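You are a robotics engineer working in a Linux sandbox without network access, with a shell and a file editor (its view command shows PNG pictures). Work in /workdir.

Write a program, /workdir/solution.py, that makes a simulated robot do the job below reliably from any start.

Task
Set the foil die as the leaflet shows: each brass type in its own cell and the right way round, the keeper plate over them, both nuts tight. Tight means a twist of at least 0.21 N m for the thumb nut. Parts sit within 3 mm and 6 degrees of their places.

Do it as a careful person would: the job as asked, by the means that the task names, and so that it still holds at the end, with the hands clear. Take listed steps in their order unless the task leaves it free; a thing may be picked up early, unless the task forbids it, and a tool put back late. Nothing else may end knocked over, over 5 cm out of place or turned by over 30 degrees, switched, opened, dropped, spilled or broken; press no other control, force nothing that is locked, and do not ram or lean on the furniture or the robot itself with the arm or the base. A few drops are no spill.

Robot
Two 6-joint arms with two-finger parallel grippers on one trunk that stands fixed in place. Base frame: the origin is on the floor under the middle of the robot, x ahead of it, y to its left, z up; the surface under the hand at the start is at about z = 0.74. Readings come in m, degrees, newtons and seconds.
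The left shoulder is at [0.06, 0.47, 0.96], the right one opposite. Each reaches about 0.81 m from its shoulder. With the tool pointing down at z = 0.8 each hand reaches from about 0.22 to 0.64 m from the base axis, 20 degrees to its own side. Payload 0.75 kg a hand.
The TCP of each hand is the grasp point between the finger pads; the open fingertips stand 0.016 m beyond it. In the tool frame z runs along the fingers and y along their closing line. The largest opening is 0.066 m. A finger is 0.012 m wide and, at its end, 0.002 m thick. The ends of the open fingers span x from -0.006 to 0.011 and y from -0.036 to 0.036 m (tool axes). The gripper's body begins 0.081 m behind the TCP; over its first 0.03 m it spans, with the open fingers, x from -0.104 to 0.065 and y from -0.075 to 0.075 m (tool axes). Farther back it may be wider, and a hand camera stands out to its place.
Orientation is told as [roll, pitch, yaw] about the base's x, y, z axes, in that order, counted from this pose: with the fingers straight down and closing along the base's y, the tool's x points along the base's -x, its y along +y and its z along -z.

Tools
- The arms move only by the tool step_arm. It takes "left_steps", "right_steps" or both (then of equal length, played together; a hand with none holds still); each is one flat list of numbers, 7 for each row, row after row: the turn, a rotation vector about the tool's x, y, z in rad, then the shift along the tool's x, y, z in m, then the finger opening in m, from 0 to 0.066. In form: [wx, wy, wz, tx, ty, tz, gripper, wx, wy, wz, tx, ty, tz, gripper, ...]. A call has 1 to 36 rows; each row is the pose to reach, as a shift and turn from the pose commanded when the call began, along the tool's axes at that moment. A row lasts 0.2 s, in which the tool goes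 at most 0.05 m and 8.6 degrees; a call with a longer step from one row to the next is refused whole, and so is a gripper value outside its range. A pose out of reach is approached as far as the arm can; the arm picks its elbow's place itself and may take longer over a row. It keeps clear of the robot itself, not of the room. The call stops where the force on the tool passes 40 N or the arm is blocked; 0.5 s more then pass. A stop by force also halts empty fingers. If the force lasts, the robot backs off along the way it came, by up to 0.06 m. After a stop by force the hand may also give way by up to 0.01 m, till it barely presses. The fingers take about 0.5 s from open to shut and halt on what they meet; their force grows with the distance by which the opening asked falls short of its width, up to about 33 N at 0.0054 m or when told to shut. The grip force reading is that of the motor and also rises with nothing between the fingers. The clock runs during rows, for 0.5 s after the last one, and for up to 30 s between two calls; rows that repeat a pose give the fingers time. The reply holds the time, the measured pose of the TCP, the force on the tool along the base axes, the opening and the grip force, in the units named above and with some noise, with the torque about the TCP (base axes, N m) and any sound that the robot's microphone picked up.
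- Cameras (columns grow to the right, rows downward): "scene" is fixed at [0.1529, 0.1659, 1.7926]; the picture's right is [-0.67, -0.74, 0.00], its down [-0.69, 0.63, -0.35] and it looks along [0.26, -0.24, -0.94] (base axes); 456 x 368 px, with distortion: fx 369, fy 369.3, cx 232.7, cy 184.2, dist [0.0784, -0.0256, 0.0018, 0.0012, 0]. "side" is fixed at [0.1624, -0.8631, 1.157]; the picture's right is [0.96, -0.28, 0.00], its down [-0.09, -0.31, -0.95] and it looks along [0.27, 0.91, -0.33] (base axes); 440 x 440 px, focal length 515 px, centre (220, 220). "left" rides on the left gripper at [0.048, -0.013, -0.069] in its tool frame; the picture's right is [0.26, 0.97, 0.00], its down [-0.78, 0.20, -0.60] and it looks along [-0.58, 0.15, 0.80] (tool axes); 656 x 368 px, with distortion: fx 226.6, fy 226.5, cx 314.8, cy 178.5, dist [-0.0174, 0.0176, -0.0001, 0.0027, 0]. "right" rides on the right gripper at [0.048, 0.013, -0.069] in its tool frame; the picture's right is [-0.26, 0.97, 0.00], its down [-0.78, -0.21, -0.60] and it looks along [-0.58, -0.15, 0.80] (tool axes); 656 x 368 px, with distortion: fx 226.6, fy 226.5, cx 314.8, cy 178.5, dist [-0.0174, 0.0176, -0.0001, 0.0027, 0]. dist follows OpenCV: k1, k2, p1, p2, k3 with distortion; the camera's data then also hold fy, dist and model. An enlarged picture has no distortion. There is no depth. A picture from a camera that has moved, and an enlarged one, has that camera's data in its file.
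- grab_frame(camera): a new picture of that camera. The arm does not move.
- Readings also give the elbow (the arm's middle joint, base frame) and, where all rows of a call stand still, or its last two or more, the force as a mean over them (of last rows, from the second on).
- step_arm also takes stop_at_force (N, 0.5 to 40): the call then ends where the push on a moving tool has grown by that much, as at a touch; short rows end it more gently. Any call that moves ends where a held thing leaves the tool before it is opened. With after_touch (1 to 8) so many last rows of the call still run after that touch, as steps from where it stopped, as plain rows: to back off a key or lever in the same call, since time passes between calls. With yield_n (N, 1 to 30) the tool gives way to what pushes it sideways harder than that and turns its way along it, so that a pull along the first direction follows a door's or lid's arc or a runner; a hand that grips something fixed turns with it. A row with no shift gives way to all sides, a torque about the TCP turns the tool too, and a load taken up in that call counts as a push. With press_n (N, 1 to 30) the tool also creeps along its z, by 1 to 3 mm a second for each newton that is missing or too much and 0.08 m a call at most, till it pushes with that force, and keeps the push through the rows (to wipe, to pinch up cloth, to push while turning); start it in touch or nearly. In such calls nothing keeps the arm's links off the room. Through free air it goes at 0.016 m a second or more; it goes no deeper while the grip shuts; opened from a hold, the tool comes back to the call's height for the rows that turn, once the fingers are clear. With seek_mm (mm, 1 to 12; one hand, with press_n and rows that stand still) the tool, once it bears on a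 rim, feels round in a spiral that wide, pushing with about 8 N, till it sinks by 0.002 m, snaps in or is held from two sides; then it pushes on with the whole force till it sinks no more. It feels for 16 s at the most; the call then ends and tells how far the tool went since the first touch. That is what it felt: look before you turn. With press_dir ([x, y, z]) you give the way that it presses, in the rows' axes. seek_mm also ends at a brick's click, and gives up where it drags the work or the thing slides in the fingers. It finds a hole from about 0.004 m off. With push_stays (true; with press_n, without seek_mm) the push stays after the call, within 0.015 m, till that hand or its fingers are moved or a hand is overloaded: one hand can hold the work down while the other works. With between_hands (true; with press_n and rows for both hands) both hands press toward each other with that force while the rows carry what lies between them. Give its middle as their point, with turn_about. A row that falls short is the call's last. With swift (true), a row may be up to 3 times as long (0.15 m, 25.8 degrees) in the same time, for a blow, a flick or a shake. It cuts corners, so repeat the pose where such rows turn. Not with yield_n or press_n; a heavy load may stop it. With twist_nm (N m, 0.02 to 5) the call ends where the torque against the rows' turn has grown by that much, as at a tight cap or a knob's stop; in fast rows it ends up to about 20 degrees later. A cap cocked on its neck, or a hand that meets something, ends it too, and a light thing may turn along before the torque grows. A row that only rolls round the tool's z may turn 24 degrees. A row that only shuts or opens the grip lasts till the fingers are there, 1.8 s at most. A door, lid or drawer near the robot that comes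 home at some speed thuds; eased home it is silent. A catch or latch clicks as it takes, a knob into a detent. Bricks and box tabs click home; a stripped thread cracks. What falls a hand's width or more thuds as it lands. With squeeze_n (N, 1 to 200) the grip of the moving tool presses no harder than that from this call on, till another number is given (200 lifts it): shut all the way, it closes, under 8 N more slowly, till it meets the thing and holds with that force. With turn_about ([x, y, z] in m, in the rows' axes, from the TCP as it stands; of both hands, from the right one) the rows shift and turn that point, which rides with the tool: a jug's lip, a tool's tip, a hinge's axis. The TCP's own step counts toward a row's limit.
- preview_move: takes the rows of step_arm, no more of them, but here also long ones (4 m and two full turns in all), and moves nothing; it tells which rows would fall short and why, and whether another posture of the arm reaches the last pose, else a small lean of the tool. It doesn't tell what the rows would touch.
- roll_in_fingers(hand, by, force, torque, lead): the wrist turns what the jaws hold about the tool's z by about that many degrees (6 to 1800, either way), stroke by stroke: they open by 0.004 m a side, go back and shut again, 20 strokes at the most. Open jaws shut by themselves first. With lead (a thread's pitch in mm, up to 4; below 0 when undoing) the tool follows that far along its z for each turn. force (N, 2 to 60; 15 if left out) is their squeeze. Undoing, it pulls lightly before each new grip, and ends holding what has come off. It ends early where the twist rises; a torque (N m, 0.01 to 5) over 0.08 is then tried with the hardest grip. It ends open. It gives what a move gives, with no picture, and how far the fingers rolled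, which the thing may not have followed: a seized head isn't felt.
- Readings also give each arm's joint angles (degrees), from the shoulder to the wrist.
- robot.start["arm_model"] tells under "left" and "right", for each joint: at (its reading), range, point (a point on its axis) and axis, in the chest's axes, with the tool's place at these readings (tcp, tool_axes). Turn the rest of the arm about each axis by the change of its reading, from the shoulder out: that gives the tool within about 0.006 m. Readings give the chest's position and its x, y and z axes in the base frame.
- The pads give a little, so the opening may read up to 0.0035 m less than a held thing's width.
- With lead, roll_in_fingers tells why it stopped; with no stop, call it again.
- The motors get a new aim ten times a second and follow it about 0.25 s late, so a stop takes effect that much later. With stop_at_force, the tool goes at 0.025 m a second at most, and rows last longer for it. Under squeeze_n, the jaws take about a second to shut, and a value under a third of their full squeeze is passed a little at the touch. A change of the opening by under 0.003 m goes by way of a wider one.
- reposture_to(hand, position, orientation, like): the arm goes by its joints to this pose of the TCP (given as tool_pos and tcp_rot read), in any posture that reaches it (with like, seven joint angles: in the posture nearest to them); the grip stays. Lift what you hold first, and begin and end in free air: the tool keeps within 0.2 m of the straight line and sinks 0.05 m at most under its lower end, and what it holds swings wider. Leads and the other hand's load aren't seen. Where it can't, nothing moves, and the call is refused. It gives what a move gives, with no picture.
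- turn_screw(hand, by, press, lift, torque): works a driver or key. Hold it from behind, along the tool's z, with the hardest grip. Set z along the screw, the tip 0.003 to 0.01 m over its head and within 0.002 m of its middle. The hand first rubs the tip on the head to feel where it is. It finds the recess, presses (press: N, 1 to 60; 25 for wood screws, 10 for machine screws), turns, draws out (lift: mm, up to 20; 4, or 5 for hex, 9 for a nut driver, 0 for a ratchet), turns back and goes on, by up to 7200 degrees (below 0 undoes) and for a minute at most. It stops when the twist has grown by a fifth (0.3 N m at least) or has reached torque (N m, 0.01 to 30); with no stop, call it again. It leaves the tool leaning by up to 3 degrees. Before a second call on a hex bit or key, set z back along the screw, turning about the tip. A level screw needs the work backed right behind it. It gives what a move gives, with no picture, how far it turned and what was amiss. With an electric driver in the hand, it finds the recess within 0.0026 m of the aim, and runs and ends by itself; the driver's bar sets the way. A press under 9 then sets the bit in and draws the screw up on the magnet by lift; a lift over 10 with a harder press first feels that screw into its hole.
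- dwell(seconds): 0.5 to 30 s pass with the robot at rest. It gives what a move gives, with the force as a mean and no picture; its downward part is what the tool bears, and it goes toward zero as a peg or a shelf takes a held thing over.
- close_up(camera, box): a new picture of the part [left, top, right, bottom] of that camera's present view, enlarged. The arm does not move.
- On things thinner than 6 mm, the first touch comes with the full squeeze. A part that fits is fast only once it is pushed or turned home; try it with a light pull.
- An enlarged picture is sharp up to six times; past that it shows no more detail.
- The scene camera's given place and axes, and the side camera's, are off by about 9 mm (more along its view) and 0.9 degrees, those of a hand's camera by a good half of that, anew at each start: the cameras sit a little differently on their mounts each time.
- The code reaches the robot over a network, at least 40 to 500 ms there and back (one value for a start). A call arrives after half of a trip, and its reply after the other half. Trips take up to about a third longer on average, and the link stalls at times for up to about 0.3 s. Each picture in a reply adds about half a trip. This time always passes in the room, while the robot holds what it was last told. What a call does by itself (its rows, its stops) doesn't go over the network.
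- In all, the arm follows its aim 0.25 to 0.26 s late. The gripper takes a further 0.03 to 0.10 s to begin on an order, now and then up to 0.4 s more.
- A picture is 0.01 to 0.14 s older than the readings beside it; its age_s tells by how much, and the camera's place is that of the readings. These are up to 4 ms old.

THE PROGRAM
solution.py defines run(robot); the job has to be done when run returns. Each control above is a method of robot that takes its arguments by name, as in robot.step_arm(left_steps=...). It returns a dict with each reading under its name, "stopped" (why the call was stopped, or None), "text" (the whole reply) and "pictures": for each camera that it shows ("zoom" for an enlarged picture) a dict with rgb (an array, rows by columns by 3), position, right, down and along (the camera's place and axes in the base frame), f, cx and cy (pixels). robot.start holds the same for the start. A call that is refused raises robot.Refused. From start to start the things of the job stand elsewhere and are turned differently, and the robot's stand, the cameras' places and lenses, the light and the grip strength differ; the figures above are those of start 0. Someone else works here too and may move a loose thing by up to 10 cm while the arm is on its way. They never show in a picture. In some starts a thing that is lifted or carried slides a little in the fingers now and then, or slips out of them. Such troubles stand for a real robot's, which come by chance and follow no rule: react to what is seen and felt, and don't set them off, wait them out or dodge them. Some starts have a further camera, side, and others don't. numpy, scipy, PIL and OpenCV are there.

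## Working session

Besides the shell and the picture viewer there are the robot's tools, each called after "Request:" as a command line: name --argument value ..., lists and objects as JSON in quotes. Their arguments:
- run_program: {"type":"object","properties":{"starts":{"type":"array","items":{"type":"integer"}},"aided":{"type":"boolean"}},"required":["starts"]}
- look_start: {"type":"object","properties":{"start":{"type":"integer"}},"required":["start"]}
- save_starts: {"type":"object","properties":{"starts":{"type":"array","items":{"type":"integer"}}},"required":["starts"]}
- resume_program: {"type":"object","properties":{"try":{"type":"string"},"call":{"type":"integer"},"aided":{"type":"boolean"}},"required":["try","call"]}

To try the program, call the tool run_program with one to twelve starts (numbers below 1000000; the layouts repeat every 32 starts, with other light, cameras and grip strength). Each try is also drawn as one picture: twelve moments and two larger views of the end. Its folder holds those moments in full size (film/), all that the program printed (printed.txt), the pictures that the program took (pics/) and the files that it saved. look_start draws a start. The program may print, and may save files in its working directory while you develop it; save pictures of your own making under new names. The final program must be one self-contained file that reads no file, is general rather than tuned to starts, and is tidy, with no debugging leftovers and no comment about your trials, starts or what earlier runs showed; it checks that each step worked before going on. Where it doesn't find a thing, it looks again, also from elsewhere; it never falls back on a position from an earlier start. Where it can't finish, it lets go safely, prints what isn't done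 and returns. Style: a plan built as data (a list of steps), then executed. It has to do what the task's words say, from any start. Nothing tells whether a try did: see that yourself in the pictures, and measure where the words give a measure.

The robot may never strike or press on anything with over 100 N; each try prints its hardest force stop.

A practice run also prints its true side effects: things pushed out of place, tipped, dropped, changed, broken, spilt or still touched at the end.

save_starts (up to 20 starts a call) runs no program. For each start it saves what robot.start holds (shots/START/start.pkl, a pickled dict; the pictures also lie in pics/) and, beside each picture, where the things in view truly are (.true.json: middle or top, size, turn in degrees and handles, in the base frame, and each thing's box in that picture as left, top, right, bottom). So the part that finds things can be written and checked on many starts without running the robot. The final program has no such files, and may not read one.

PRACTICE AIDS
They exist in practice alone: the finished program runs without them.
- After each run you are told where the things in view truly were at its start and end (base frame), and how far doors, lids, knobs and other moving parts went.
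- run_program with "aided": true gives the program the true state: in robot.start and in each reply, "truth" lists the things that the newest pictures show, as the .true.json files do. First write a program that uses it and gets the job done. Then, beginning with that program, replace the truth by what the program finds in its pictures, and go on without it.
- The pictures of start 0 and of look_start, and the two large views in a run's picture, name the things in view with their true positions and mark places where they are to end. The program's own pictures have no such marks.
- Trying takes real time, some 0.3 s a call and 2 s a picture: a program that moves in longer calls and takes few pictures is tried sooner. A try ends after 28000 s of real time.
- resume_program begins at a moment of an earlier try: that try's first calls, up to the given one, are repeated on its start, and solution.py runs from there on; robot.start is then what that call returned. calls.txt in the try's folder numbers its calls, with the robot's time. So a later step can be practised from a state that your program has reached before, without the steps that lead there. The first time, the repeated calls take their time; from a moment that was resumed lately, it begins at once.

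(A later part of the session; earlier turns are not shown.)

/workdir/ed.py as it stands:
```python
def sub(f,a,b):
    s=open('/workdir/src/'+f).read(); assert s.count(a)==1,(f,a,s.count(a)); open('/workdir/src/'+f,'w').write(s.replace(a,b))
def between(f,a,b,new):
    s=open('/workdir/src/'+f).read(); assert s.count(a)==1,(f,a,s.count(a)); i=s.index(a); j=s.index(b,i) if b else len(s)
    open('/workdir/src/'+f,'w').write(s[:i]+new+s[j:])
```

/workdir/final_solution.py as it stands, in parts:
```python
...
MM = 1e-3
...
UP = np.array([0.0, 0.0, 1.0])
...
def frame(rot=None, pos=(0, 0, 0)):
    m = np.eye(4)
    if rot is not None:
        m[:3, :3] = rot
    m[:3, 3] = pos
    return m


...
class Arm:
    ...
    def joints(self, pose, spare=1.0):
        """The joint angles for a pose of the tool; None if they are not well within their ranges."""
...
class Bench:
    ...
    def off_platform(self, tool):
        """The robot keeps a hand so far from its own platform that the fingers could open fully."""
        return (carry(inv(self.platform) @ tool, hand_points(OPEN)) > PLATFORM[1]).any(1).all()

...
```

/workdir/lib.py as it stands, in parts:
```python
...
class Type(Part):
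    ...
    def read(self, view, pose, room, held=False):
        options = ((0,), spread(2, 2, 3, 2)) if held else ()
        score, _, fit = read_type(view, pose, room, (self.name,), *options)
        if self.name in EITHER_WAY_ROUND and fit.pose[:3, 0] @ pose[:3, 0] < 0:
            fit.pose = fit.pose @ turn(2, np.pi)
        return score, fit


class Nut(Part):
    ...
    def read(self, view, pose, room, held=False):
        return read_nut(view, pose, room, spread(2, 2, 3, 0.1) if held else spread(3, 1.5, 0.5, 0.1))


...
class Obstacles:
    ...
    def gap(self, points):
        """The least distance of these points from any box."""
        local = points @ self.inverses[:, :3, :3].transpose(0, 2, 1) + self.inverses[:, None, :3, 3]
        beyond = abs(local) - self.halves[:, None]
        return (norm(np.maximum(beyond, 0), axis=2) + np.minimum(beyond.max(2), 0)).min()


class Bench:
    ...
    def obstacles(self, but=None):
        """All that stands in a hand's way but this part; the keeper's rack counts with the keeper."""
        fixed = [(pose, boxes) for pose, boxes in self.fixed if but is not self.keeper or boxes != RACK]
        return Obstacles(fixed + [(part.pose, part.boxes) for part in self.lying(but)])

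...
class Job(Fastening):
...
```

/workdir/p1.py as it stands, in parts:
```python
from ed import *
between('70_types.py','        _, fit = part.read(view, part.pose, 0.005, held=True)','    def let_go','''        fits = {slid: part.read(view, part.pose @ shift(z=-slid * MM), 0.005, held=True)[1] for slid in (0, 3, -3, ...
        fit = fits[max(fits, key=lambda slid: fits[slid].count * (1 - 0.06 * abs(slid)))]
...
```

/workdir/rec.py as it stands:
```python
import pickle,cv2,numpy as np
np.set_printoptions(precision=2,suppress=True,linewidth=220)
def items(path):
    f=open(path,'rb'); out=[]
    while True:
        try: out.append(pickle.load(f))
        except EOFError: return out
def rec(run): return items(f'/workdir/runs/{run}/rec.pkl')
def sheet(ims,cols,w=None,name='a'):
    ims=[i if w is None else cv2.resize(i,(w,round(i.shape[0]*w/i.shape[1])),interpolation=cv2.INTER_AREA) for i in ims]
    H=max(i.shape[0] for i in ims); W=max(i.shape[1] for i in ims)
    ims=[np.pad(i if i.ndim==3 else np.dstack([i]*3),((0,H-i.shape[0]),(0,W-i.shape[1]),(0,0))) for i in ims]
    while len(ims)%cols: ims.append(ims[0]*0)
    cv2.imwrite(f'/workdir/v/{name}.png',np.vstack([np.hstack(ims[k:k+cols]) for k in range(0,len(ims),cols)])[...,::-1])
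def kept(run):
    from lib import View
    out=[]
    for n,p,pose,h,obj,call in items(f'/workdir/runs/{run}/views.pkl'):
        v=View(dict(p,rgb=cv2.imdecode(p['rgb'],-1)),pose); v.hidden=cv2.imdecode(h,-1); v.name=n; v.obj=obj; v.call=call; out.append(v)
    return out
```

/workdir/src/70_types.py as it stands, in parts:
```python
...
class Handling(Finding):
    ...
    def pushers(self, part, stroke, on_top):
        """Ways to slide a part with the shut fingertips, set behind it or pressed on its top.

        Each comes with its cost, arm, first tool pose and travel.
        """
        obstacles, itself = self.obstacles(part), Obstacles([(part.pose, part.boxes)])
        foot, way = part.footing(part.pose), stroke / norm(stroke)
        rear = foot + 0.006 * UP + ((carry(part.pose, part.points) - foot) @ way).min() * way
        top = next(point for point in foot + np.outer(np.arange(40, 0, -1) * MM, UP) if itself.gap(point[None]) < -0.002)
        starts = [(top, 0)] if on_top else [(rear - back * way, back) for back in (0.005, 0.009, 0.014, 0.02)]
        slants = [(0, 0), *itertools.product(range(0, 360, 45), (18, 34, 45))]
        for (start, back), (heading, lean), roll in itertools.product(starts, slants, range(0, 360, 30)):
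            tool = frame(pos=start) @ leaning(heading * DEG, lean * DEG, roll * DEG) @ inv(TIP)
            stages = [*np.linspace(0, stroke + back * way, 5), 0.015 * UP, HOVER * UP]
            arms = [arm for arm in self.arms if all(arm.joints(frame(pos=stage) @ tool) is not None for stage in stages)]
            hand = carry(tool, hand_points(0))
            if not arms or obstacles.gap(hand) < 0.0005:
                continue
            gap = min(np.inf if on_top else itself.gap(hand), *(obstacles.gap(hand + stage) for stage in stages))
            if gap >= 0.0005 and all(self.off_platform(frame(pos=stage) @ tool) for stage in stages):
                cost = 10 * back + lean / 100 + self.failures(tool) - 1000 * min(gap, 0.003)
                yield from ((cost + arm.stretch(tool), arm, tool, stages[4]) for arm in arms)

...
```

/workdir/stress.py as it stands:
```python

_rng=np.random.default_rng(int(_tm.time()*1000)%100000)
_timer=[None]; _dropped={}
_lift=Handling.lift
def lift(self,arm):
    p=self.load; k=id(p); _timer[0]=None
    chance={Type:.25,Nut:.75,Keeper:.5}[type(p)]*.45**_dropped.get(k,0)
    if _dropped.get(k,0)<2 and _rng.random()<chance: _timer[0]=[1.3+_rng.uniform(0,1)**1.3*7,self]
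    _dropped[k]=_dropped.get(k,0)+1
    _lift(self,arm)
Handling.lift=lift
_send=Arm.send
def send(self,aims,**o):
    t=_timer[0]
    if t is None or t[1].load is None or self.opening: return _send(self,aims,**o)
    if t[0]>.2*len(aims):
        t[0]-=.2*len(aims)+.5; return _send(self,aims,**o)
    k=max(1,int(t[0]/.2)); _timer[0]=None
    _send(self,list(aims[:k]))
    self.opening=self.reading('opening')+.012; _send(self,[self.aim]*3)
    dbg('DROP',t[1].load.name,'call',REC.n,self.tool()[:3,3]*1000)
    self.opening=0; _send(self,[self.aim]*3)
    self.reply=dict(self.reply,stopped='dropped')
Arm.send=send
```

View /workdir/runs/052_start135/film.png

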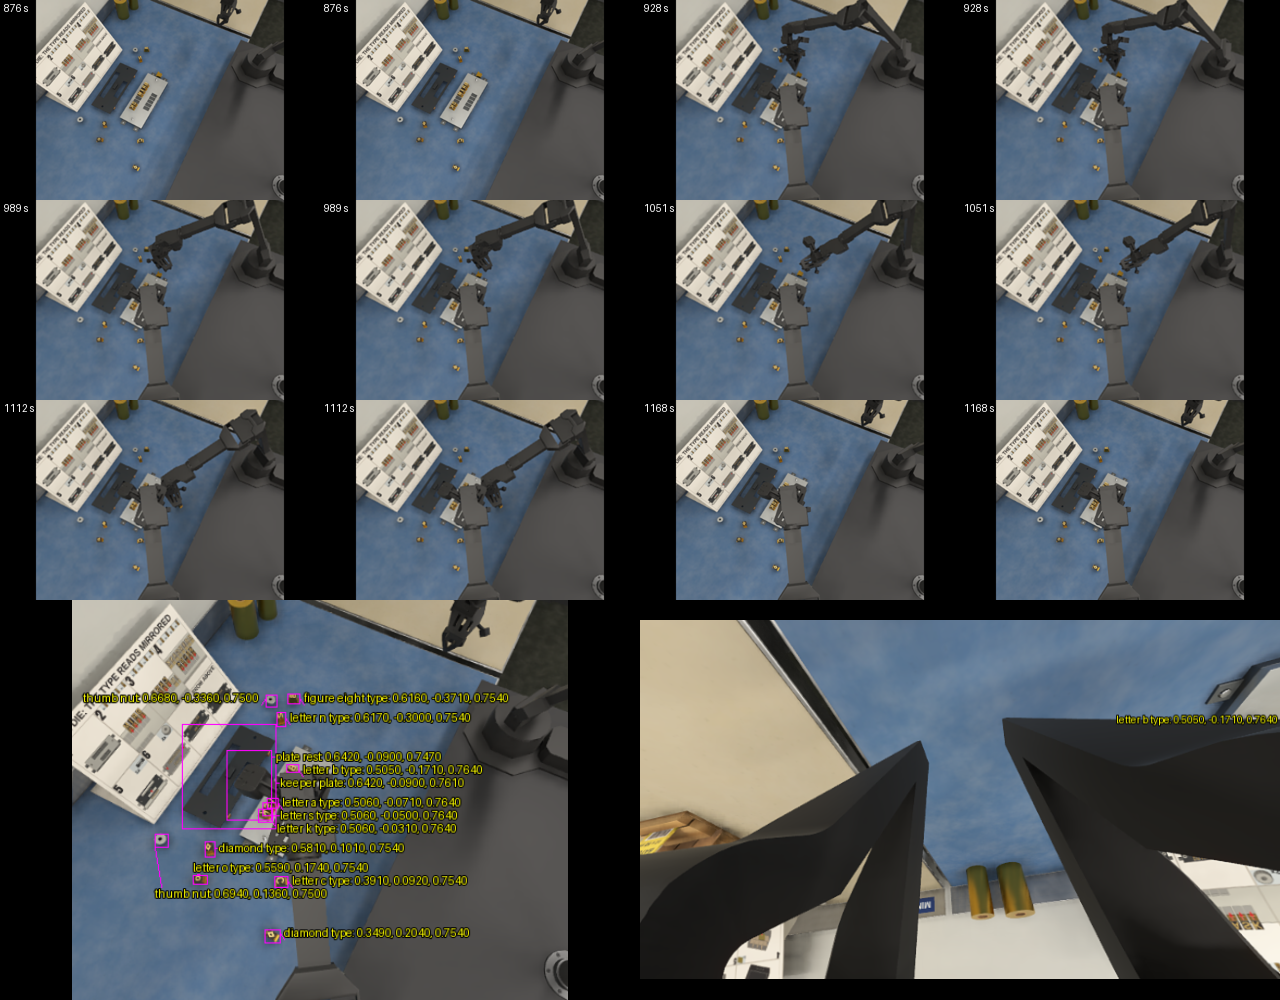

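```bash
cd /workdir && grep '^  #' runs/052_start135/log.txt | cut -c1-260 | head; python3 - <<'E'
from rec import *
R=rec('052_start135')
for k in (1,2,28,29,30):
    n,a,r=R[k]; print(k+75,n,{x:v for x,v in a.items() if 'steps' not in x},r.get('stopped'),'|',r['text'][:420].replace('\n',' / '))
E
```

```text
76 reposture_to {'hand': 'left', 'position': [0.3527320520086862, 0.03218362270294562, 1.0274664719945619], 'orientation': [-1.099903470974588, -0.8083343441577875, -0.12553986951457666], 'like': [56.25459662524782, 37.10230429976407, 0.0, 40.57283162808626, -0.05912363318796209, 100.96113435742807, 56.109364852387024]} None | time: 880.8 / left_tool_pos: [0.3532, 0.0337, 1.0202] / left_tcp_rot: [-0.4, -0.2, -0.2] / left_contact_force: [-10.0, 16.2, -7.6] / left_torque: [-0.24, -0.1, 0.0] / left_opening: 0.0301 / left_grip_force: 0.1 / left_joint angles: [56.1, 37.6, 0.0, 41.2, 0.1, 100.9, 55.9] / left_elbow: [0.1891, 0.279, 1.1611] / right_tool_pos: [0.2834, -0.5662, 0.9534] / right_tcp_rot: [-2.0, -10.8, 0.5] / right_contact_force: [2.8, -2.2, -0.7] / right_tor
77 reposture_to {'hand': 'right', 'position': [0.3351821715114384, -0.25092303783417785, 1.0987975358603574], 'orientation': [0.4481697854841187, -0.7431987325848479, 0.07782310434244091], 'like': [38.58746828223099, -1.7128047108651017, 0.0, 84.66383409732931, -0.11268880090523865, 96.1883548860213, 38.49374949592236]} None | time: 882.9 / left_tool_pos: [0.3532, 0.0334, 1.0203] / left_tcp_rot: [-0.3, -0.2, -0.1] / left_contact_force: [-8.0, 12.6, -4.1] / left_torque: [-0.19, -0.07, -0.02] / left_opening: 0.0301 / left_grip_force: 0.1 / left_joint angles: [56.1, 37.7, 0.0, 41.0, 0.0, 100.9, 55.9] / left_elbow: [0.1891, 0.279, 1.1611] / right_tool_pos: [0.3348, -0.2524, 1.0948] / right_tcp_rot: [0.1, -0.2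, 0.1] / right_contact_force: [-7.0, -5.0, -5.3] / right_to
103 step_arm {} None | time: 921.1 / left_tool_pos: [0.3528, 0.0322, 1.018] / left_tcp_rot: [-0.1, -0.1, -0.2] / left_contact_force: [-1.6, 2.4, -0.7] / left_torque: [-0.01, 0.02, -0.03] / left_opening: 0.0301 / left_grip_force: 0.1 / left_joint angles: [56.2, 38.1, 0.0, 40.7, 0.0, 101.1, 56.0] / left_elbow: [0.1891, 0.277, 1.1591] / right_tool_pos: [0.5166, -0.2676, 0.8096] / right_tcp_rot: [13.6, 13.5, 18.2] / right_contact_force: [9.8, 3.0, -4.4] / right_torqu
104 step_arm {} None | time: 928.2 / left_tool_pos: [0.3528, 0.0322, 1.0175] / left_tcp_rot: [0.0, -0.1, -0.2] / left_contact_force: [-1.8, 3.3, -0.2] / left_torque: [-0.02, 0.02, -0.01] / left_opening: 0.0301 / left_grip_force: 0.0 / left_joint angles: [56.2, 38.2, 0.0, 40.7, 0.0, 101.1, 56.0] / left_elbow: [0.1891, 0.277, 1.1591] / right_tool_pos: [0.4979, -0.2558, 0.8045] / right_tcp_rot: [-27.6, 14.1, -108.8] / right_contact_force: [-5.8, -0.6, -1.0] / right_
105 step_arm {} None | time: 932.5 / left_tool_pos: [0.3529, 0.0323, 1.0171] / left_tcp_rot: [0.0, -0.1, -0.2] / left_contact_force: [-1.2, 2.5, 0.4] / left_torque: [0.0, 0.0, 0.0] / left_opening: 0.0301 / left_grip_force: 0.0 / left_joint angles: [56.2, 38.2, 0.0, 40.7, 0.0, 101.1, 56.0] / left_elbow: [0.1891, 0.277, 1.1591] / right_tool_pos: [0.4974, -0.2534, 0.7641] / right_tcp_rot: [-27.8, 14.8, -107.8] / right_contact_force: [-9.6, -4.2, 10.8] / right_torque
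```

```bash
cd /workdir && python3 - <<'E'
from ed import *
sub('70_types.py','if not arms or obstacles.gap(hand) < 0.0005:','if not arms or obstacles.gap(hand) < 0.001:')
sub('70_types.py','if gap >= 0.0005 and all(','if gap >= 0.001 and all(')
s=open('stress.py').read()
s=s.replace("{Type:.25,Nut:.75,Keeper:.5}","{Type:.35,Nut:.75,Keeper:.5}")
s+='''
open('/workdir/stress.py').close()
_work=Job.work
Job.work=lambda self:[s for s in _work(self) if 'tighten' not in s.title]
'''
open('stress.py','w').write(s)
E
python3 final.py | grep -v "unused arg"; python3 build.py stress.py; cat lg.sh
```

```text
long 1536 121 top = next(point for point in foot + np.outer(np.arange(40, 0, -1) * MM, UP) if itself.gap(point[None]) < -0.002)
long 1542 121 arms = [arm for arm in self.arms if all(arm.joints(frame(pos=stage) @ tool) is not None for stage in stages)]
undefined []
2093 lines
#!/bin/bash
# brief log of a batch
for d in runs/$1_start*; do echo "== $d $(tail -1 $d/log.txt)"; grep -E "DROP|TROUBLE|STOPPED|BUG|NUDGE|sound|heard|reshape|needs another" $d/log.txt | cut -c1-${2:-150}; awk '/STROKES/{printf "\n  %s %s:",$2,$3} /    twist/{if($3>0.2) printf " %s",$3} END{print ""}' $d/log.txt | tail -n +2; done
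```

Request:
run_program --starts '[144,145,146,147,148,149,150,151,167,172]' --aided true

```text
start 144: the program ran to its end; ended at 1755 s after 645 calls; force stops 0; side effects: none; picture: runs/053_start144/film.png
truly, at the start (base frame, m): letter b type middle [0.508, -0.261, 0.754], turned -82.0 degrees; letter r type middle [0.397, 0.177, 0.754], turned -101.0 degrees; letter i type middle [0.662, 0.257, 0.754], turned -63.0 degrees; letter m type middle [0.281, -0.272, 0.754], turned 167.0 degrees; letter c type middle [0.239, 0.095, 0.754], turned -19.0 degrees; letter a type middle [0.375, -0.36, 0.754], turned -71.0 degrees; letter s type middle [0.461, 0.229, 0.754], turned 113.0 degrees; letter k type middle [0.357, -0.091, 0.754], turned 0.0 degrees; diamond type middle [0.329, 0.173, 0.754], turned -142.0 degrees; letter n type middle [0.573, -0.26, 0.754], turned -18.0 degrees; letter o type middle [0.418, 0.294, 0.754], turned -104.0 degrees; figure eight type middle [0.582, -0.324, 0.754], turned 96.0 degrees; diamond type middle [0.548, 0.209, 0.754], turned -72.0 degrees; keeper plate middle [0.632, 0.017, 0.761], turned -94.0 degrees; thumb nut middle [0.494, 0.276, 0.75], turned -89.0 degrees; thumb nut middle [0.675, -0.258, 0.75], turned -140.0 degrees
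truly, at the end (base frame, m): letter b type middle [0.506, -0.07, 0.764], turned -90.0 degrees; letter r type middle [0.506, -0.05, 0.764], turned -90.0 degrees; letter i type middle [0.506, -0.03, 0.764], turned -89.0 degrees; letter m type middle [0.506, -0.01, 0.764], turned -89.0 degrees; letter c type middle [0.506, 0.01, 0.764], turned -90.0 degrees; letter a type middle [0.506, 0.029, 0.764], turned -90.0 degrees; letter s type middle [0.506, 0.049, 0.764], turned -90.0 degrees; letter k type middle [0.506, 0.07, 0.764], turned -90.0 degrees; diamond type middle [0.444, -0.041, 0.764], turned 90.0 degrees; letter n type middle [0.444, -0.02, 0.764], turned 91.0 degrees; letter o type middle [0.444, 0.0, 0.764], turned -90.0 degrees; figure eight type middle [0.444, 0.02, 0.764], turned -90.0 degrees; diamond type middle [0.444, 0.04, 0.764], turned -90.0 degrees; keeper plate middle [0.475, -0.001, 0.765], turned -90.0 degrees; thumb nut middle [0.475, 0.121, 0.78], turned -78.0 degrees; thumb nut middle [0.475, -0.121, 0.78], turned 8.0 degrees
set the C in cell 4: the left arm was stopped
set the diamond in cell 13: the right arm was stopped
start the right nut: the right arm was stopped
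The die is set.

start 145: the program ran to its end; ended at 1460 s after 646 calls; force stops 0; side effects: none; picture: runs/053_start145/film.png
truly, at the start (base frame, m): letter b type middle [0.527, -0.154, 0.754], turned -57.0 degrees; letter r type middle [0.367, 0.201, 0.754], turned 146.0 degrees; letter i type middle [0.52, 0.295, 0.754], turned 135.0 degrees; letter m type middle [0.312, -0.148, 0.754], turned 39.0 degrees; letter c type middle [0.43, 0.318, 0.754], turned -17.0 degrees; letter a type middle [0.606, -0.196, 0.754], turned -59.0 degrees; letter s type middle [0.651, 0.432, 0.754], turned -37.0 degrees; letter k type middle [0.326, -0.09, 0.754], turned -10.0 degrees; diamond type middle [0.442, 0.367, 0.754], turned 64.0 degrees; letter n type middle [0.626, -0.1, 0.754], turned 78.0 degrees; letter o type middle [0.559, 0.341, 0.754], turned -67.0 degrees; figure eight type middle [0.378, -0.171, 0.754], turned -132.0 degrees; diamond type middle [0.472, 0.318, 0.754], turned -90.0 degrees; keeper plate middle [0.631, 0.081, 0.761], turned -90.0 degrees; thumb nut middle [0.576, 0.287, 0.75], turned -61.0 degrees; thumb nut middle [0.668, -0.178, 0.75], turned 123.0 degrees
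truly, at the end (base frame, m): letter b type middle [0.506, 0.03, 0.764], turned -90.0 degrees; letter r type middle [0.506, 0.05, 0.764], turned -90.0 degrees; letter i type middle [0.506, 0.07, 0.764], turned 90.0 degrees; letter m type middle [0.506, 0.09, 0.764], turned -90.0 degrees; letter c type middle [0.506, 0.11, 0.764], turned -90.0 degrees; letter a type middle [0.506, 0.13, 0.764], turned -90.0 degrees; letter s type middle [0.506, 0.15, 0.764], turned -90.0 degrees; letter k type middle [0.506, 0.17, 0.764], turned -91.0 degrees; diamond type middle [0.444, 0.06, 0.764], turned -90.0 degrees; letter n type middle [0.444, 0.08, 0.764], turned 90.0 degrees; letter o type middle [0.444, 0.1, 0.764], turned -90.0 degrees; figure eight type middle [0.444, 0.12, 0.764], turned -90.0 degrees; diamond type middle [0.444, 0.14, 0.764], turned -90.0 degrees; keeper plate middle [0.475, 0.099, 0.765], turned -90.0 degrees; thumb nut middle [0.475, 0.221, 0.78], turned -74.0 degrees; thumb nut middle [0.475, -0.021, 0.78], turned 164.0 degrees
set the R in cell 7: the R is not where it was
set the R in cell 7: the left arm was stopped
set the M in cell 5: the right arm was stopped
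set the N in cell 12: the right arm was stopped
set the o in cell 11: the left arm was stopped
lay the keeper: the left arm was stopped
lay the keeper: the left arm was stopped
start the left nut: the left arm was stopped
start the right nut: the right arm was stopped
The die is set.

start 146: the program ran to its end; ended at 2435 s after 1026 calls; force stops 0; side effects: none; picture: runs/053_start146/film.png
truly, at the start (base frame, m): letter b type middle [0.5, -0.219, 0.754], turned -81.0 degrees; letter r type middle [0.469, 0.192, 0.754], turned 16.0 degrees; letter i type middle [0.544, 0.198, 0.754], turned -96.0 degrees; letter m type middle [0.439, -0.32, 0.754], turned 79.0 degrees; letter c type middle [0.362, 0.183, 0.754], turned 74.0 degrees; letter a type middle [0.513, -0.427, 0.754], turned -58.0 degrees; letter s type middle [0.512, 0.327, 0.754], turned -44.0 degrees; letter k type middle [0.387, -0.165, 0.754], turned -112.0 degrees; diamond type middle [0.302, 0.257, 0.754], turned 170.0 degrees; letter n type middle [0.544, -0.266, 0.754], turned -42.0 degrees; letter o type middle [0.383, 0.259, 0.754], turned -87.0 degrees; figure eight type middle [0.582, -0.321, 0.754], turned 0.0 degrees; diamond type middle [0.469, 0.261, 0.754], turned 8.0 degrees; keeper plate middle [0.65, -0.051, 0.761], turned -88.0 degrees; thumb nut middle [0.59, 0.139, 0.75], turned -163.0 degrees; thumb nut middle [0.63, -0.275, 0.75], turned -147.0 degrees
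truly, at the end (base frame, m): letter b type middle [0.506, -0.071, 0.764], turned -90.0 degrees; letter r type middle [0.506, -0.051, 0.764], turned -90.0 degrees; letter i type middle [0.506, -0.03, 0.764], turned -90.0 degrees; letter m type middle [0.506, -0.01, 0.764], turned -90.0 degrees; letter c type middle [0.506, 0.01, 0.764], turned -90.0 degrees; letter a type middle [0.506, 0.03, 0.764], turned -90.0 degrees; letter s type middle [0.506, 0.05, 0.764], turned -90.0 degrees; letter k type middle [0.506, 0.07, 0.764], turned -90.0 degrees; diamond type middle [0.444, -0.04, 0.764], turned 90.0 degrees; letter n type middle [0.444, -0.02, 0.764], turned 90.0 degrees; letter o type middle [0.444, 0.0, 0.764], turned -90.0 degrees; figure eight type middle [0.444, 0.02, 0.764], turned -90.0 degrees; diamond type middle [0.444, 0.04, 0.764], turned -90.0 degrees; keeper plate middle [0.476, -0.001, 0.765], turned -90.0 degrees; thumb nut middle [0.475, 0.121, 0.78], turned -137.0 degrees; thumb nut middle [0.475, -0.121, 0.78], turned -137.0 degrees
set the M in cell 5: the right arm was stopped
set the I in cell 6: the left arm was stopped
set the R in cell 7: the left arm was stopped
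set the S in cell 2: the left arm was stopped
set the N in cell 12: the right arm was stopped
set the 8 in cell 10: the left arm was stopped
set the diamond in cell 9: the left arm was stopped
lay the keeper: the right arm was stopped
start the left nut: the left arm was stopped
start the left nut: the left arm was stopped
start the right nut: the right arm was stopped
The die is set.

start 147: the program ran to its end; ended at 1651 s after 716 calls; force stops 0; side effects: none; picture: runs/053_start147/film.png
truly, at the start (base frame, m): letter b type middle [0.493, -0.293, 0.754], turned 70.0 degrees; letter r type middle [0.356, 0.107, 0.754], turned -117.0 degrees; letter i type middle [0.653, 0.179, 0.754], turned -83.0 degrees; letter m type middle [0.304, -0.283, 0.754], turned -172.0 degrees; letter c type middle [0.466, 0.118, 0.754], turned 146.0 degrees; letter a type middle [0.401, -0.396, 0.754], turned -176.0 degrees; letter s type middle [0.616, 0.238, 0.754], turned 32.0 degrees; letter k type middle [0.377, -0.214, 0.754], turned 129.0 degrees; diamond type middle [0.408, 0.197, 0.754], turned -76.0 degrees; letter n type middle [0.588, -0.279, 0.754], turned -102.0 degrees; letter o type middle [0.539, 0.207, 0.754], turned -63.0 degrees; figure eight type middle [0.495, -0.362, 0.754], turned -33.0 degrees; diamond type middle [0.585, 0.128, 0.754], turned -51.0 degrees; keeper plate middle [0.639, -0.086, 0.761], turned -98.0 degrees; thumb nut middle [0.666, 0.125, 0.75], turned 143.0 degrees; thumb nut middle [0.666, -0.273, 0.75], turned 63.0 degrees
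truly, at the end (base frame, m): letter b type middle [0.506, -0.171, 0.764], turned -90.0 degrees; letter r type middle [0.506, -0.15, 0.764], turned -90.0 degrees; letter i type middle [0.506, -0.13, 0.764], turned -90.0 degrees; letter m type middle [0.506, -0.11, 0.764], turned -90.0 degrees; letter c type middle [0.506, -0.09, 0.764], turned -90.0 degrees; letter a type middle [0.506, -0.07, 0.764], turned -90.0 degrees; letter s type middle [0.506, -0.05, 0.764], turned -90.0 degrees; letter k type middle [0.506, -0.031, 0.764], turned -90.0 degrees; diamond type middle [0.444, -0.06, 0.764], turned 90.0 degrees; letter n type middle [0.444, -0.12, 0.764], turned -90.0 degrees; letter o type middle [0.444, -0.1, 0.764], turned -90.0 degrees; figure eight type middle [0.444, -0.08, 0.764], turned -90.0 degrees; diamond type middle [0.444, -0.14, 0.764], turned -90.0 degrees; keeper plate middle [0.475, -0.099, 0.765], turned -90.0 degrees; thumb nut middle [0.475, 0.021, 0.78], turned 111.0 degrees; thumb nut middle [0.475, -0.221, 0.78], turned 16.0 degrees
set the I in cell 6: the left arm was stopped
set the R in cell 7: the right arm was stopped
set the 8 in cell 10: the right arm was stopped
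set the 8 in cell 10: the right arm was stopped
set the o in cell 11: the right arm was stopped
lay the keeper: the right arm was stopped
start the left nut: the left arm was stopped
The die is set.

start 148: the program ran to its end; ended at 3547 s after 1309 calls; force stops 0; side effects: none; picture: runs/053_start148/film.png
truly, at the start (base frame, m): letter b type middle [0.446, -0.235, 0.754], turned 153.0 degrees; letter r type middle [0.499, 0.219, 0.754], turned -122.0 degrees; letter i type middle [0.471, 0.313, 0.754], turned -128.0 degrees; letter m type middle [0.332, -0.258, 0.754], turned -134.0 degrees; letter c type middle [0.337, 0.189, 0.754], turned -102.0 degrees; letter a type middle [0.391, -0.391, 0.754], turned -19.0 degrees; letter s type middle [0.416, 0.248, 0.754], turned -12.0 degrees; letter k type middle [0.513, -0.197, 0.754], turned -65.0 degrees; diamond type middle [0.412, 0.309, 0.754], turned -13.0 degrees; letter n type middle [0.518, -0.248, 0.754], turned 28.0 degrees; letter o type middle [0.557, 0.308, 0.754], turned -110.0 degrees; figure eight type middle [0.465, -0.297, 0.754], turned -92.0 degrees; diamond type middle [0.553, 0.187, 0.754], turned 96.0 degrees; keeper plate middle [0.628, -0.013, 0.761], turned -95.0 degrees; thumb nut middle [0.655, 0.23, 0.75], turned -123.0 degrees; thumb nut middle [0.662, -0.192, 0.75], turned -86.0 degrees
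truly, at the end (base frame, m): letter b type middle [0.506, -0.07, 0.764], turned -90.0 degrees; letter r type middle [0.506, -0.05, 0.764], turned -90.0 degrees; letter i type middle [0.506, -0.03, 0.764], turned 90.0 degrees; letter m type middle [0.506, -0.01, 0.764], turned -90.0 degrees; letter c type middle [0.506, 0.01, 0.764], turned -90.0 degrees; letter a type middle [0.506, 0.03, 0.764], turned -90.0 degrees; letter s type middle [0.506, 0.05, 0.764], turned -90.0 degrees; letter k type middle [0.506, 0.07, 0.764], turned -90.0 degrees; diamond type middle [0.444, -0.04, 0.764], turned -90.0 degrees; letter n type middle [0.444, -0.02, 0.764], turned 90.0 degrees; letter o type middle [0.444, 0.0, 0.764], turned 90.0 degrees; figure eight type middle [0.444, 0.02, 0.764], turned -90.0 degrees; diamond type middle [0.444, 0.04, 0.764], turned 90.0 degrees; keeper plate middle [0.475, 0.001, 0.765], turned -90.0 degrees; thumb nut middle [0.475, 0.121, 0.78], turned -109.0 degrees; thumb nut middle [0.475, -0.121, 0.78], turned -56.0 degrees
set the M in cell 5: the right arm was stopped
set the I in cell 6: the right arm was stopped
set the B in cell 8: the right arm was stopped
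set the C in cell 4: the left arm was stopped
set the A in cell 3: the A is not in the left hand
set the S in cell 2: the left arm was stopped
set the S in cell 2: the left arm was stopped
set the S in cell 2: the S is not where it was
set the 8 in cell 10: the right arm was stopped
set the diamond in cell 9: the left arm was stopped
check the types: out of place: M
lay the keeper: the right arm was stopped
start the left nut: the left arm was stopped
The die is set.

start 149: the program ran to its end; ended at 2426 s after 956 calls; force stops 0; side effects: none; picture: runs/053_start149/film.png
truly, at the start (base frame, m): letter b type middle [0.625, -0.121, 0.754], turned 150.0 degrees; letter r type middle [0.363, 0.192, 0.754], turned 116.0 degrees; letter i type middle [0.56, 0.32, 0.754], turned -151.0 degrees; letter m type middle [0.392, -0.157, 0.754], turned 176.0 degrees; letter c type middle [0.451, 0.261, 0.754], turned 126.0 degrees; letter a type middle [0.525, -0.291, 0.754], turned 162.0 degrees; letter s type middle [0.602, 0.413, 0.754], turned 11.0 degrees; letter k type middle [0.467, -0.16, 0.754], turned -48.0 degrees; diamond type middle [0.334, 0.29, 0.754], turned -157.0 degrees; letter n type middle [0.523, -0.147, 0.754], turned -114.0 degrees; letter o type middle [0.46, 0.338, 0.754], turned -90.0 degrees; figure eight type middle [0.409, -0.215, 0.754], turned 26.0 degrees; diamond type middle [0.519, 0.252, 0.754], turned -13.0 degrees; keeper plate middle [0.644, 0.069, 0.761], turned -89.0 degrees; thumb nut middle [0.634, 0.267, 0.75], turned -64.0 degrees; thumb nut middle [0.569, -0.238, 0.75], turned 26.0 degrees
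truly, at the end (base frame, m): letter b type middle [0.506, -0.02, 0.764], turned -90.0 degrees; letter r type middle [0.506, 0.0, 0.764], turned -90.0 degrees; letter i type middle [0.506, 0.02, 0.764], turned 90.0 degrees; letter m type middle [0.506, 0.04, 0.764], turned -90.0 degrees; letter c type middle [0.506, 0.06, 0.764], turned -90.0 degrees; letter a type middle [0.506, 0.08, 0.764], turned -90.0 degrees; letter s type middle [0.506, 0.1, 0.764], turned -90.0 degrees; letter k type middle [0.506, 0.12, 0.764], turned -90.0 degrees; diamond type middle [0.444, 0.01, 0.764], turned 90.0 degrees; letter n type middle [0.444, 0.03, 0.764], turned -90.0 degrees; letter o type middle [0.444, 0.05, 0.764], turned -90.0 degrees; figure eight type middle [0.444, 0.07, 0.764], turned -90.0 degrees; diamond type middle [0.444, 0.09, 0.764], turned -90.0 degrees; keeper plate middle [0.475, 0.05, 0.765], turned -90.0 degrees; thumb nut middle [0.475, 0.171, 0.78], turned -26.0 degrees; thumb nut middle [0.475, -0.071, 0.78], turned 47.0 degrees
set the I in cell 6: the left arm was stopped
set the I in cell 6: the left arm was stopped
set the M in cell 5: the M is not where it was
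set the M in cell 5: the right arm was stopped
set the N in cell 12: the right arm was stopped
set the o in cell 11: the left arm was stopped
set the o in cell 11: the o is not in the left hand
set the o in cell 11: the right arm was stopped
lay the keeper: the left arm was stopped
lay the keeper: the keeper is not where it was
start the left nut: the left arm was stopped
start the right nut: the right arm was stopped
The die is set.

start 150: the program ran to its end; ended at 1991 s after 802 calls; force stops 0; side effects: none; picture: runs/053_start150/film.png
truly, at the start (base frame, m): letter b type middle [0.356, -0.109, 0.754], turned 43.0 degrees; letter r type middle [0.495, 0.209, 0.754], turned 155.0 degrees; letter i type middle [0.48, 0.338, 0.754], turned 90.0 degrees; letter m type middle [0.436, -0.341, 0.754], turned -12.0 degrees; letter c type middle [0.342, 0.108, 0.754], turned -11.0 degrees; letter a type middle [0.485, -0.373, 0.754], turned 94.0 degrees; letter s type middle [0.628, 0.297, 0.754], turned -167.0 degrees; letter k type middle [0.291, -0.161, 0.754], turned -99.0 degrees; diamond type middle [0.374, 0.351, 0.754], turned -175.0 degrees; letter n type middle [0.481, -0.208, 0.754], turned 154.0 degrees; letter o type middle [0.579, 0.296, 0.754], turned 136.0 degrees; figure eight type middle [0.505, -0.293, 0.754], turned -131.0 degrees; diamond type middle [0.571, 0.205, 0.754], turned -81.0 degrees; keeper plate middle [0.627, 0.018, 0.761], turned -84.0 degrees; thumb nut middle [0.666, 0.231, 0.75], turned -170.0 degrees; thumb nut middle [0.683, -0.232, 0.75], turned 135.0 degrees
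truly, at the end (base frame, m): letter b type middle [0.506, -0.071, 0.764], turned -90.0 degrees; letter r type middle [0.506, -0.05, 0.764], turned -90.0 degrees; letter i type middle [0.506, -0.03, 0.764], turned 90.0 degrees; letter m type middle [0.506, -0.01, 0.764], turned -90.0 degrees; letter c type middle [0.506, 0.01, 0.764], turned -90.0 degrees; letter a type middle [0.506, 0.03, 0.764], turned -90.0 degrees; letter s type middle [0.506, 0.05, 0.764], turned -90.0 degrees; letter k type middle [0.506, 0.07, 0.764], turned -90.0 degrees; diamond type middle [0.444, -0.04, 0.764], turned 90.0 degrees; letter n type middle [0.444, -0.02, 0.764], turned -90.0 degrees; letter o type middle [0.444, 0.0, 0.764], turned 90.0 degrees; figure eight type middle [0.444, 0.02, 0.764], turned -90.0 degrees; diamond type middle [0.444, 0.04, 0.764], turned -90.0 degrees; keeper plate middle [0.475, -0.001, 0.765], turned -90.0 degrees; thumb nut middle [0.475, 0.121, 0.78], turned 178.0 degrees; thumb nut middle [0.475, -0.121, 0.78], turned 135.0 degrees
set the I in cell 6: the left arm was stopped
set the R in cell 7: the left arm was stopped
set the C in cell 4: the left arm was stopped
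set the S in cell 2: the left arm was stopped
set the K in cell 1: the left arm was stopped
set the K in cell 1: the right arm was stopped
set the 8 in cell 10: the right arm was stopped
lay the keeper: the left arm was stopped
The die is set.

start 151: the program ran to its end; ended at 2350 s after 911 calls; force stops 0; side effects: none; picture: runs/053_start151/film.png
truly, at the start (base frame, m): letter b type middle [0.54, -0.162, 0.754], turned 12.0 degrees; letter r type middle [0.575, 0.229, 0.754], turned -102.0 degrees; letter i type middle [0.503, 0.386, 0.754], turned 50.0 degrees; letter m type middle [0.402, -0.203, 0.754], turned 94.0 degrees; letter c type middle [0.422, 0.267, 0.754], turned -5.0 degrees; letter a type middle [0.363, -0.254, 0.754], turned 102.0 degrees; letter s type middle [0.46, 0.489, 0.754], turned -179.0 degrees; letter k type middle [0.445, -0.132, 0.754], turned -24.0 degrees; diamond type middle [0.496, 0.274, 0.754], turned -73.0 degrees; letter n type middle [0.58, -0.122, 0.754], turned -10.0 degrees; letter o type middle [0.577, 0.322, 0.754], turned -50.0 degrees; figure eight type middle [0.519, -0.214, 0.754], turned -75.0 degrees; diamond type middle [0.523, 0.234, 0.754], turned -94.0 degrees; keeper plate middle [0.633, 0.05, 0.761], turned -90.0 degrees; thumb nut middle [0.67, 0.299, 0.75], turned 122.0 degrees; thumb nut middle [0.586, -0.186, 0.75], turned 85.0 degrees
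truly, at the end (base frame, m): letter b type middle [0.506, -0.02, 0.764], turned -90.0 degrees; letter r type middle [0.506, 0.0, 0.764], turned -90.0 degrees; letter i type middle [0.506, 0.02, 0.764], turned -91.0 degrees; letter m type middle [0.506, 0.04, 0.764], turned -90.0 degrees; letter c type middle [0.506, 0.06, 0.764], turned -90.0 degrees; letter a type middle [0.506, 0.08, 0.764], turned -90.0 degrees; letter s type middle [0.506, 0.1, 0.764], turned -90.0 degrees; letter k type middle [0.506, 0.12, 0.764], turned -90.0 degrees; diamond type middle [0.444, 0.01, 0.764], turned -90.0 degrees; letter n type middle [0.444, 0.03, 0.764], turned 90.0 degrees; letter o type middle [0.444, 0.05, 0.764], turned -90.0 degrees; figure eight type middle [0.444, 0.07, 0.764], turned -90.0 degrees; diamond type middle [0.444, 0.09, 0.764], turned -90.0 degrees; keeper plate middle [0.476, 0.049, 0.765], turned -90.0 degrees; thumb nut middle [0.475, 0.171, 0.78], turned 81.0 degrees; thumb nut middle [0.475, -0.071, 0.78], turned 101.0 degrees
set the B in cell 8: the B is not in the right hand
set the B in cell 8: the right arm was stopped
set the M in cell 5: the left arm was stopped
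set the C in cell 4: the left arm was stopped
set the S in cell 2: the left arm was stopped
set the K in cell 1: the right arm was stopped
set the o in cell 11: the left arm was stopped
set the 8 in cell 10: the right arm was stopped
start the left nut: the left arm was stopped
start the left nut: the left arm was stopped
The die is set.

start 167: the program ran to its end; ended at 1885 s after 722 calls; force stops 0; side effects: none; picture: runs/053_start167/film.png
truly, at the start (base frame, m): letter b type middle [0.551, -0.323, 0.754], turned 99.0 degrees; letter r type middle [0.492, 0.108, 0.754], turned -111.0 degrees; letter i type middle [0.688, 0.252, 0.754], turned -173.0 degrees; letter m type middle [0.316, -0.348, 0.754], turned 40.0 degrees; letter c type middle [0.391, 0.092, 0.754], turned -52.0 degrees; letter a type middle [0.473, -0.38, 0.754], turned -82.0 degrees; letter s type middle [0.575, 0.294, 0.754], turned 74.0 degrees; letter k type middle [0.441, -0.339, 0.754], turned -73.0 degrees; diamond type middle [0.349, 0.204, 0.754], turned -90.0 degrees; letter n type middle [0.617, -0.3, 0.754], turned -135.0 degrees; letter o type middle [0.559, 0.174, 0.754], turned -62.0 degrees; figure eight type middle [0.616, -0.371, 0.754], turned -63.0 degrees; diamond type middle [0.581, 0.101, 0.754], turned -139.0 degrees; keeper plate middle [0.642, -0.09, 0.761], turned -89.0 degrees; thumb nut middle [0.694, 0.136, 0.75], turned -119.0 degrees; thumb nut middle [0.668, -0.336, 0.75], turned -34.0 degrees
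truly, at the end (base frame, m): letter b type middle [0.506, -0.17, 0.764], turned -90.0 degrees; letter r type middle [0.506, -0.151, 0.764], turned -90.0 degrees; letter i type middle [0.506, -0.131, 0.764], turned 90.0 degrees; letter m type middle [0.506, -0.11, 0.764], turned -90.0 degrees; letter c type middle [0.506, -0.09, 0.764], turned -90.0 degrees; letter a type middle [0.506, -0.07, 0.764], turned -90.0 degrees; letter s type middle [0.506, -0.051, 0.764], turned -90.0 degrees; letter k type middle [0.506, -0.031, 0.764], turned -90.0 degrees; diamond type middle [0.444, -0.14, 0.764], turned -90.0 degrees; letter n type middle [0.444, -0.12, 0.764], turned -90.0 degrees; letter o type middle [0.444, -0.1, 0.764], turned -90.0 degrees; figure eight type middle [0.444, -0.08, 0.764], turned -90.0 degrees; diamond type middle [0.444, -0.06, 0.764], turned -89.0 degrees; keeper plate middle [0.476, -0.099, 0.765], turned -90.0 degrees; thumb nut middle [0.475, 0.021, 0.78], turned 166.0 degrees; thumb nut middle [0.475, -0.221, 0.78], turned -16.0 degrees
set the M in cell 5: the right arm was stopped
set the S in cell 2: the right arm was stopped
set the C in cell 4: the right arm was stopped
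set the diamond in cell 9: the left arm was stopped
lay the keeper: the right arm was stopped
start the left nut: the left arm was stopped
start the left nut: the left arm was stopped
start the right nut: the right arm was stopped
The die is set.

start 172: the program ran to its end; ended at 1841 s after 714 calls; force stops 0; side effects: none; picture: runs/053_start172/film.png
truly, at the start (base frame, m): letter b type middle [0.441, -0.315, 0.754], turned -67.0 degrees; letter r type middle [0.572, 0.059, 0.754], turned 19.0 degrees; letter i type middle [0.521, 0.212, 0.754], turned -108.0 degrees; letter m type middle [0.513, -0.368, 0.754], turned 178.0 degrees; letter c type middle [0.348, 0.041, 0.754], turned -85.0 degrees; letter a type middle [0.478, -0.527, 0.754], turned -22.0 degrees; letter s type middle [0.418, 0.275, 0.754], turned -168.0 degrees; letter k type middle [0.342, -0.215, 0.754], turned -80.0 degrees; diamond type middle [0.413, 0.136, 0.754], turned -70.0 degrees; letter n type middle [0.51, -0.317, 0.754], turned 100.0 degrees; letter o type middle [0.5, 0.132, 0.754], turned -105.0 degrees; figure eight type middle [0.634, -0.389, 0.754], turned 73.0 degrees; diamond type middle [0.598, 0.131, 0.754], turned -117.0 degrees; keeper plate middle [0.655, -0.115, 0.761], turned -92.0 degrees; thumb nut middle [0.617, 0.192, 0.75], turned -75.0 degrees; thumb nut middle [0.677, -0.338, 0.75], turned -171.0 degrees
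truly, at the end (base frame, m): letter b type middle [0.506, -0.17, 0.764], turned -90.0 degrees; letter r type middle [0.506, -0.15, 0.764], turned -90.0 degrees; letter i type middle [0.506, -0.13, 0.764], turned -90.0 degrees; letter m type middle [0.506, -0.11, 0.764], turned -90.0 degrees; letter c type middle [0.506, -0.09, 0.764], turned -90.0 degrees; letter a type middle [0.506, -0.07, 0.764], turned -90.0 degrees; letter s type middle [0.506, -0.05, 0.764], turned -90.0 degrees; letter k type middle [0.506, -0.03, 0.764], turned -90.0 degrees; diamond type middle [0.444, -0.06, 0.764], turned -90.0 degrees; letter n type middle [0.444, -0.12, 0.764], turned 90.0 degrees; letter o type middle [0.444, -0.1, 0.764], turned -90.0 degrees; figure eight type middle [0.444, -0.08, 0.764], turned -90.0 degrees; diamond type middle [0.444, -0.14, 0.764], turned -90.0 degrees; keeper plate middle [0.475, -0.099, 0.765], turned -90.0 degrees; thumb nut middle [0.475, 0.021, 0.78], turned -98.0 degrees; thumb nut middle [0.475, -0.221, 0.78], turned -139.0 degrees
set the M in cell 5: the right arm was stopped
set the A in cell 3: the right arm was stopped
set the C in cell 4: the right arm was stopped
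set the diamond in cell 9: the left arm was stopped
set the diamond in cell 13: the left arm was stopped
lay the keeper: the right arm was stopped
start the left nut: the left arm was stopped
start the right nut: the right arm was stopped
The die is set.
```

```bash
cd /workdir && grep -c DROP runs/053_start*/log.txt | tr '\n' ' '; echo; grep -h "BUG\|NUDGE" runs/053_start*/log.txt | cut -c1-160; python3 - <<'E'
from ed import *
sub('70_types.py','''        top = next(point for point in foot + np.outer(np.arange(40, 0, -1) * MM, UP) if itself.gap(point[None]) < -0.002)
''','''        plumb_line = foot + np.outer(np.arange(40, 0, -1) * MM, UP)
        top = next(point for point in plumb_line if itself.gap(point[None]) < -0.002)
''')
sub('70_types.py','''            arms = [arm for arm in self.arms if all(arm.joints(frame(pos=stage) @ tool) is not None for stage in stages)]
''','''            poses = [frame(pos=stage) @ tool for stage in stages]
            arms = [arm for arm in self.arms if all(arm.joints(pose) is not None for pose in poses)]
''')
sub('70_types.py','all(self.off_platform(frame(pos=stage) @ tool) for stage in stages):','all(self.off_platform(pose) for pose in poses):')
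E
python3 final.py | grep -v "unused arg" && cp final_solution.py solution.py && diff final_049.py solution.py; grep -n "open(\|np.save\|imwrite\|truth\|dbg\|pickle" solution.py
```

```text
runs/053_start144/log.txt:2 runs/053_start145/log.txt:8 runs/053_start146/log.txt:11 runs/053_start147/log.txt:7 runs/053_start148/log.txt:10 runs/053_start149/log.txt:9 runs/053_start150/log.txt:8 runs/053_start151/log.txt:9 runs/053_start167/log.txt:8 runs/053_start172/log.txt:8 
NUDGE S -1.1953722467407633 left [-42.5   11.39   0.  ] [-0.   -0.31 -0.95] behind
undefined []
2095 lines
606c606
<              ((-0.05, -0.165, -0.02), (0.05, 0.165, -0.01)),
---
>              *(((x - 0.012, -0.162, -0.02), (x + 0.012, 0.162, -0.0105)) for x in (-0.035, 0.035)),
751c751,752
< RACK = ((-0.058, -0.106, 0), (0.058, 0.106, RAIL_HEIGHT))
---
> RACK = [((-0.009, -0.1, 0), (0.009, 0.1, 0.008)),
>         *(((-0.057, y - 0.007, 0), (0.057, y + 0.007, RAIL_HEIGHT)) for y in (-0.099, 0.099))]
877a879,880
>     grips += [Grip(shift(z=FACE / 2) @ turn(0, 90 * DEG) @ make_grip(0, 0, lean, FACE).hold, FACE, 90 * DEG)
>               for lean in range(0, 360, 15)]
1089c1092
<         self.working, self.shunned = None, []
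---
>         self.working, self.shunned, self.nudges = None, [], []
1099c1102
<         fixed = [(pose, boxes) for pose, boxes in self.fixed if but is not self.keeper or boxes != [RACK]]
---
>         fixed = [(pose, boxes) for pose, boxes in self.fixed if but is not self.keeper or boxes != RACK]
1236c1239
<                 self.fixed += [(self.die, DIE_BOXES), (self.board, [BOARD]), (rack, [RACK])]
---
>                 self.fixed += [(self.die, DIE_BOXES), (self.board, [BOARD]), (rack, RACK)]
1328c1331
<     def inspect(self, part):
---
>     def inspect(self, part, room=0.02):
1330c1333
<         score, pose = self.search_at(part, part.footing(part.pose), 0.02)
---
>         score, pose = self.search_at(part, part.footing(part.pose), room)
1509c1512
<         """The free slides of a part, first those after which it is easiest to grip."""
---
>         """The free slides of a part, first the untried ones that lead toward where it is easiest to grip."""
1511,1516c1514,1525
<         for heading, length in itertools.product(np.arange(0, 360, 15) * DEG, (0.03, 0.06)):
<             stroke = length * turn(2, heading)[:3, 0]
<             gaps = [obstacles.gap(points + stage) for stage in np.linspace(0, stroke, 7)]
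<             if min(gaps) > min(gaps[0], 0.001) - 0.001:
<                 goal = frame(pos=stroke) @ part.pose
<                 strokes.append((min(3, self.best_grip_cost(part, goal)) + 5 * length + abs(goal[0, 3] - 0.35), stroke))
---
>         tried = [way for place, way in self.nudges if norm(place - part.pose[:3, 3]) < 0.006]
>         need = min(obstacles.gap(points), 0.001) - 0.001
>         for way in (turn(2, heading * DEG)[:3, 0] for heading in range(0, 360, 15)):
>             costs = []
>             for length in np.arange(1, 7) * 0.03:
>                 if min(obstacles.gap(points + (length - short) * way) for short in (0.02, 0.01, 0)) <= need:
>                     break
>                 goal = frame(pos=length * way) @ part.pose
>                 costs.append(min(3, self.best_grip_cost(part, goal)) + 5 * length + abs(goal[0, 3] - 0.35)
>                              + sum(other @ way > 0.9 for other in tried))
>             strokes += [(min(costs[k:]) + 0.01 * (np.argmin(costs) > k), (k + 1) * 0.03 * way)
>                         for k in range(min(2, len(costs)))]
1519,1520c1528,1532
<     def pushers(self, part, stroke):
<         """Ways to push a part with the shut fingertips: each with its cost, arm, first tool pose and travel."""
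---
>     def pushers(self, part, stroke, on_top):
>         """Ways to slide a part with the shut fingertips, set behind it or pressed on its top.
> 
>         Each comes with its cost, arm, first tool pose and travel.
>         """
1524,1526c1536,1544
<         slants = [(0, 0), *itertools.product(range(0, 360, 45), (18, 34))]
<         for (heading, lean), roll, back in itertools.product(slants, range(0, 360, 30), (0.005, 0.009, 0.014, 0.02)):
<             tool = frame(pos=rear - back * way) @ leaning(heading * DEG, lean * DEG, roll * DEG) @ inv(TIP)
---
>         plumb_line = foot + np.outer(np.arange(40, 0, -1) * MM, UP)
>         top = next(point for point in plumb_line if itself.gap(point[None]) < -0.002)
>         starts = [(top, 0)] if on_top else [(rear - back * way, back) for back in (0.005, 0.009, 0.014, 0.02)]
>         slants = [(0, 0), *itertools.product(range(0, 360, 45), (18, 34, 45))]
>         for (start, back), (heading, lean), roll in itertools.product(starts, slants, range(0, 360, 30)):
>             tool = frame(pos=start) @ leaning(heading * DEG, lean * DEG, roll * DEG) @ inv(TIP)
>             stages = [*np.linspace(0, stroke + back * way, 5), 0.015 * UP, HOVER * UP]
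>             poses = [frame(pos=stage) @ tool for stage in stages]
>             arms = [arm for arm in self.arms if all(arm.joints(pose) is not None for pose in poses)]
1528,1530c1546
<             stages = [HOVER * UP, 0.015 * UP, *np.linspace(0, stroke + back * way, 5)]
<             gap = min(itself.gap(hand), *(obstacles.gap(hand + stage) for stage in stages))
<             if gap < 0.0005 or not all(self.off_platform(frame(pos=stage) @ tool) for stage in stages):
---
>             if not arms or obstacles.gap(hand) < 0.001:
1532,1535c1548,1551
<             cost = 10 * back + lean / 100 + self.failures(tool) - 1000 * min(gap, 0.003)
<             for arm in self.arms:
<                 if all(arm.joints(frame(pos=stage) @ tool) is not None for stage in stages):
<                     yield cost + arm.stretch(tool), arm, tool, stages[-1]
---
>             gap = min(np.inf if on_top else itself.gap(hand), *(obstacles.gap(hand + stage) for stage in stages))
>             if gap >= 0.001 and all(self.off_platform(pose) for pose in poses):
>                 cost = 10 * back + lean / 100 + self.failures(tool) - 1000 * min(gap, 0.003)
>                 yield from ((cost + arm.stretch(tool), arm, tool, stages[4]) for arm in arms)
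1538,1540c1554,1558
<         """Pushes a part out into the open."""
<         for stroke in self.strokes(part):
<             options = list(self.pushers(part, stroke))
---
>         """Slides a part out into the open."""
>         strokes = self.strokes(part)
>         for first, on_top in itertools.product(range(0, len(strokes), 8), (False, True)):
>             lists = (list(self.pushers(part, stroke, on_top)) for stroke in strokes[first:first + 8])
>             options = next(filter(None, lists), None)
1545a1564
>         self.nudges.append((part.pose[:3, 3], push / norm(push)))
1548c1567
<         arm.glide(shift(z=0.02) @ tool, tool)
---
>         arm.glide(shift(z=0.02) @ tool, tool, free=not on_top)
1553,1554c1572,1573
<         part.pose = frame(pos=0.9 * stroke) @ part.pose
<         self.inspect(part)
---
>         part.pose = frame(pos=0.6 * push) @ part.pose
>         self.inspect(part, 0.033)
```

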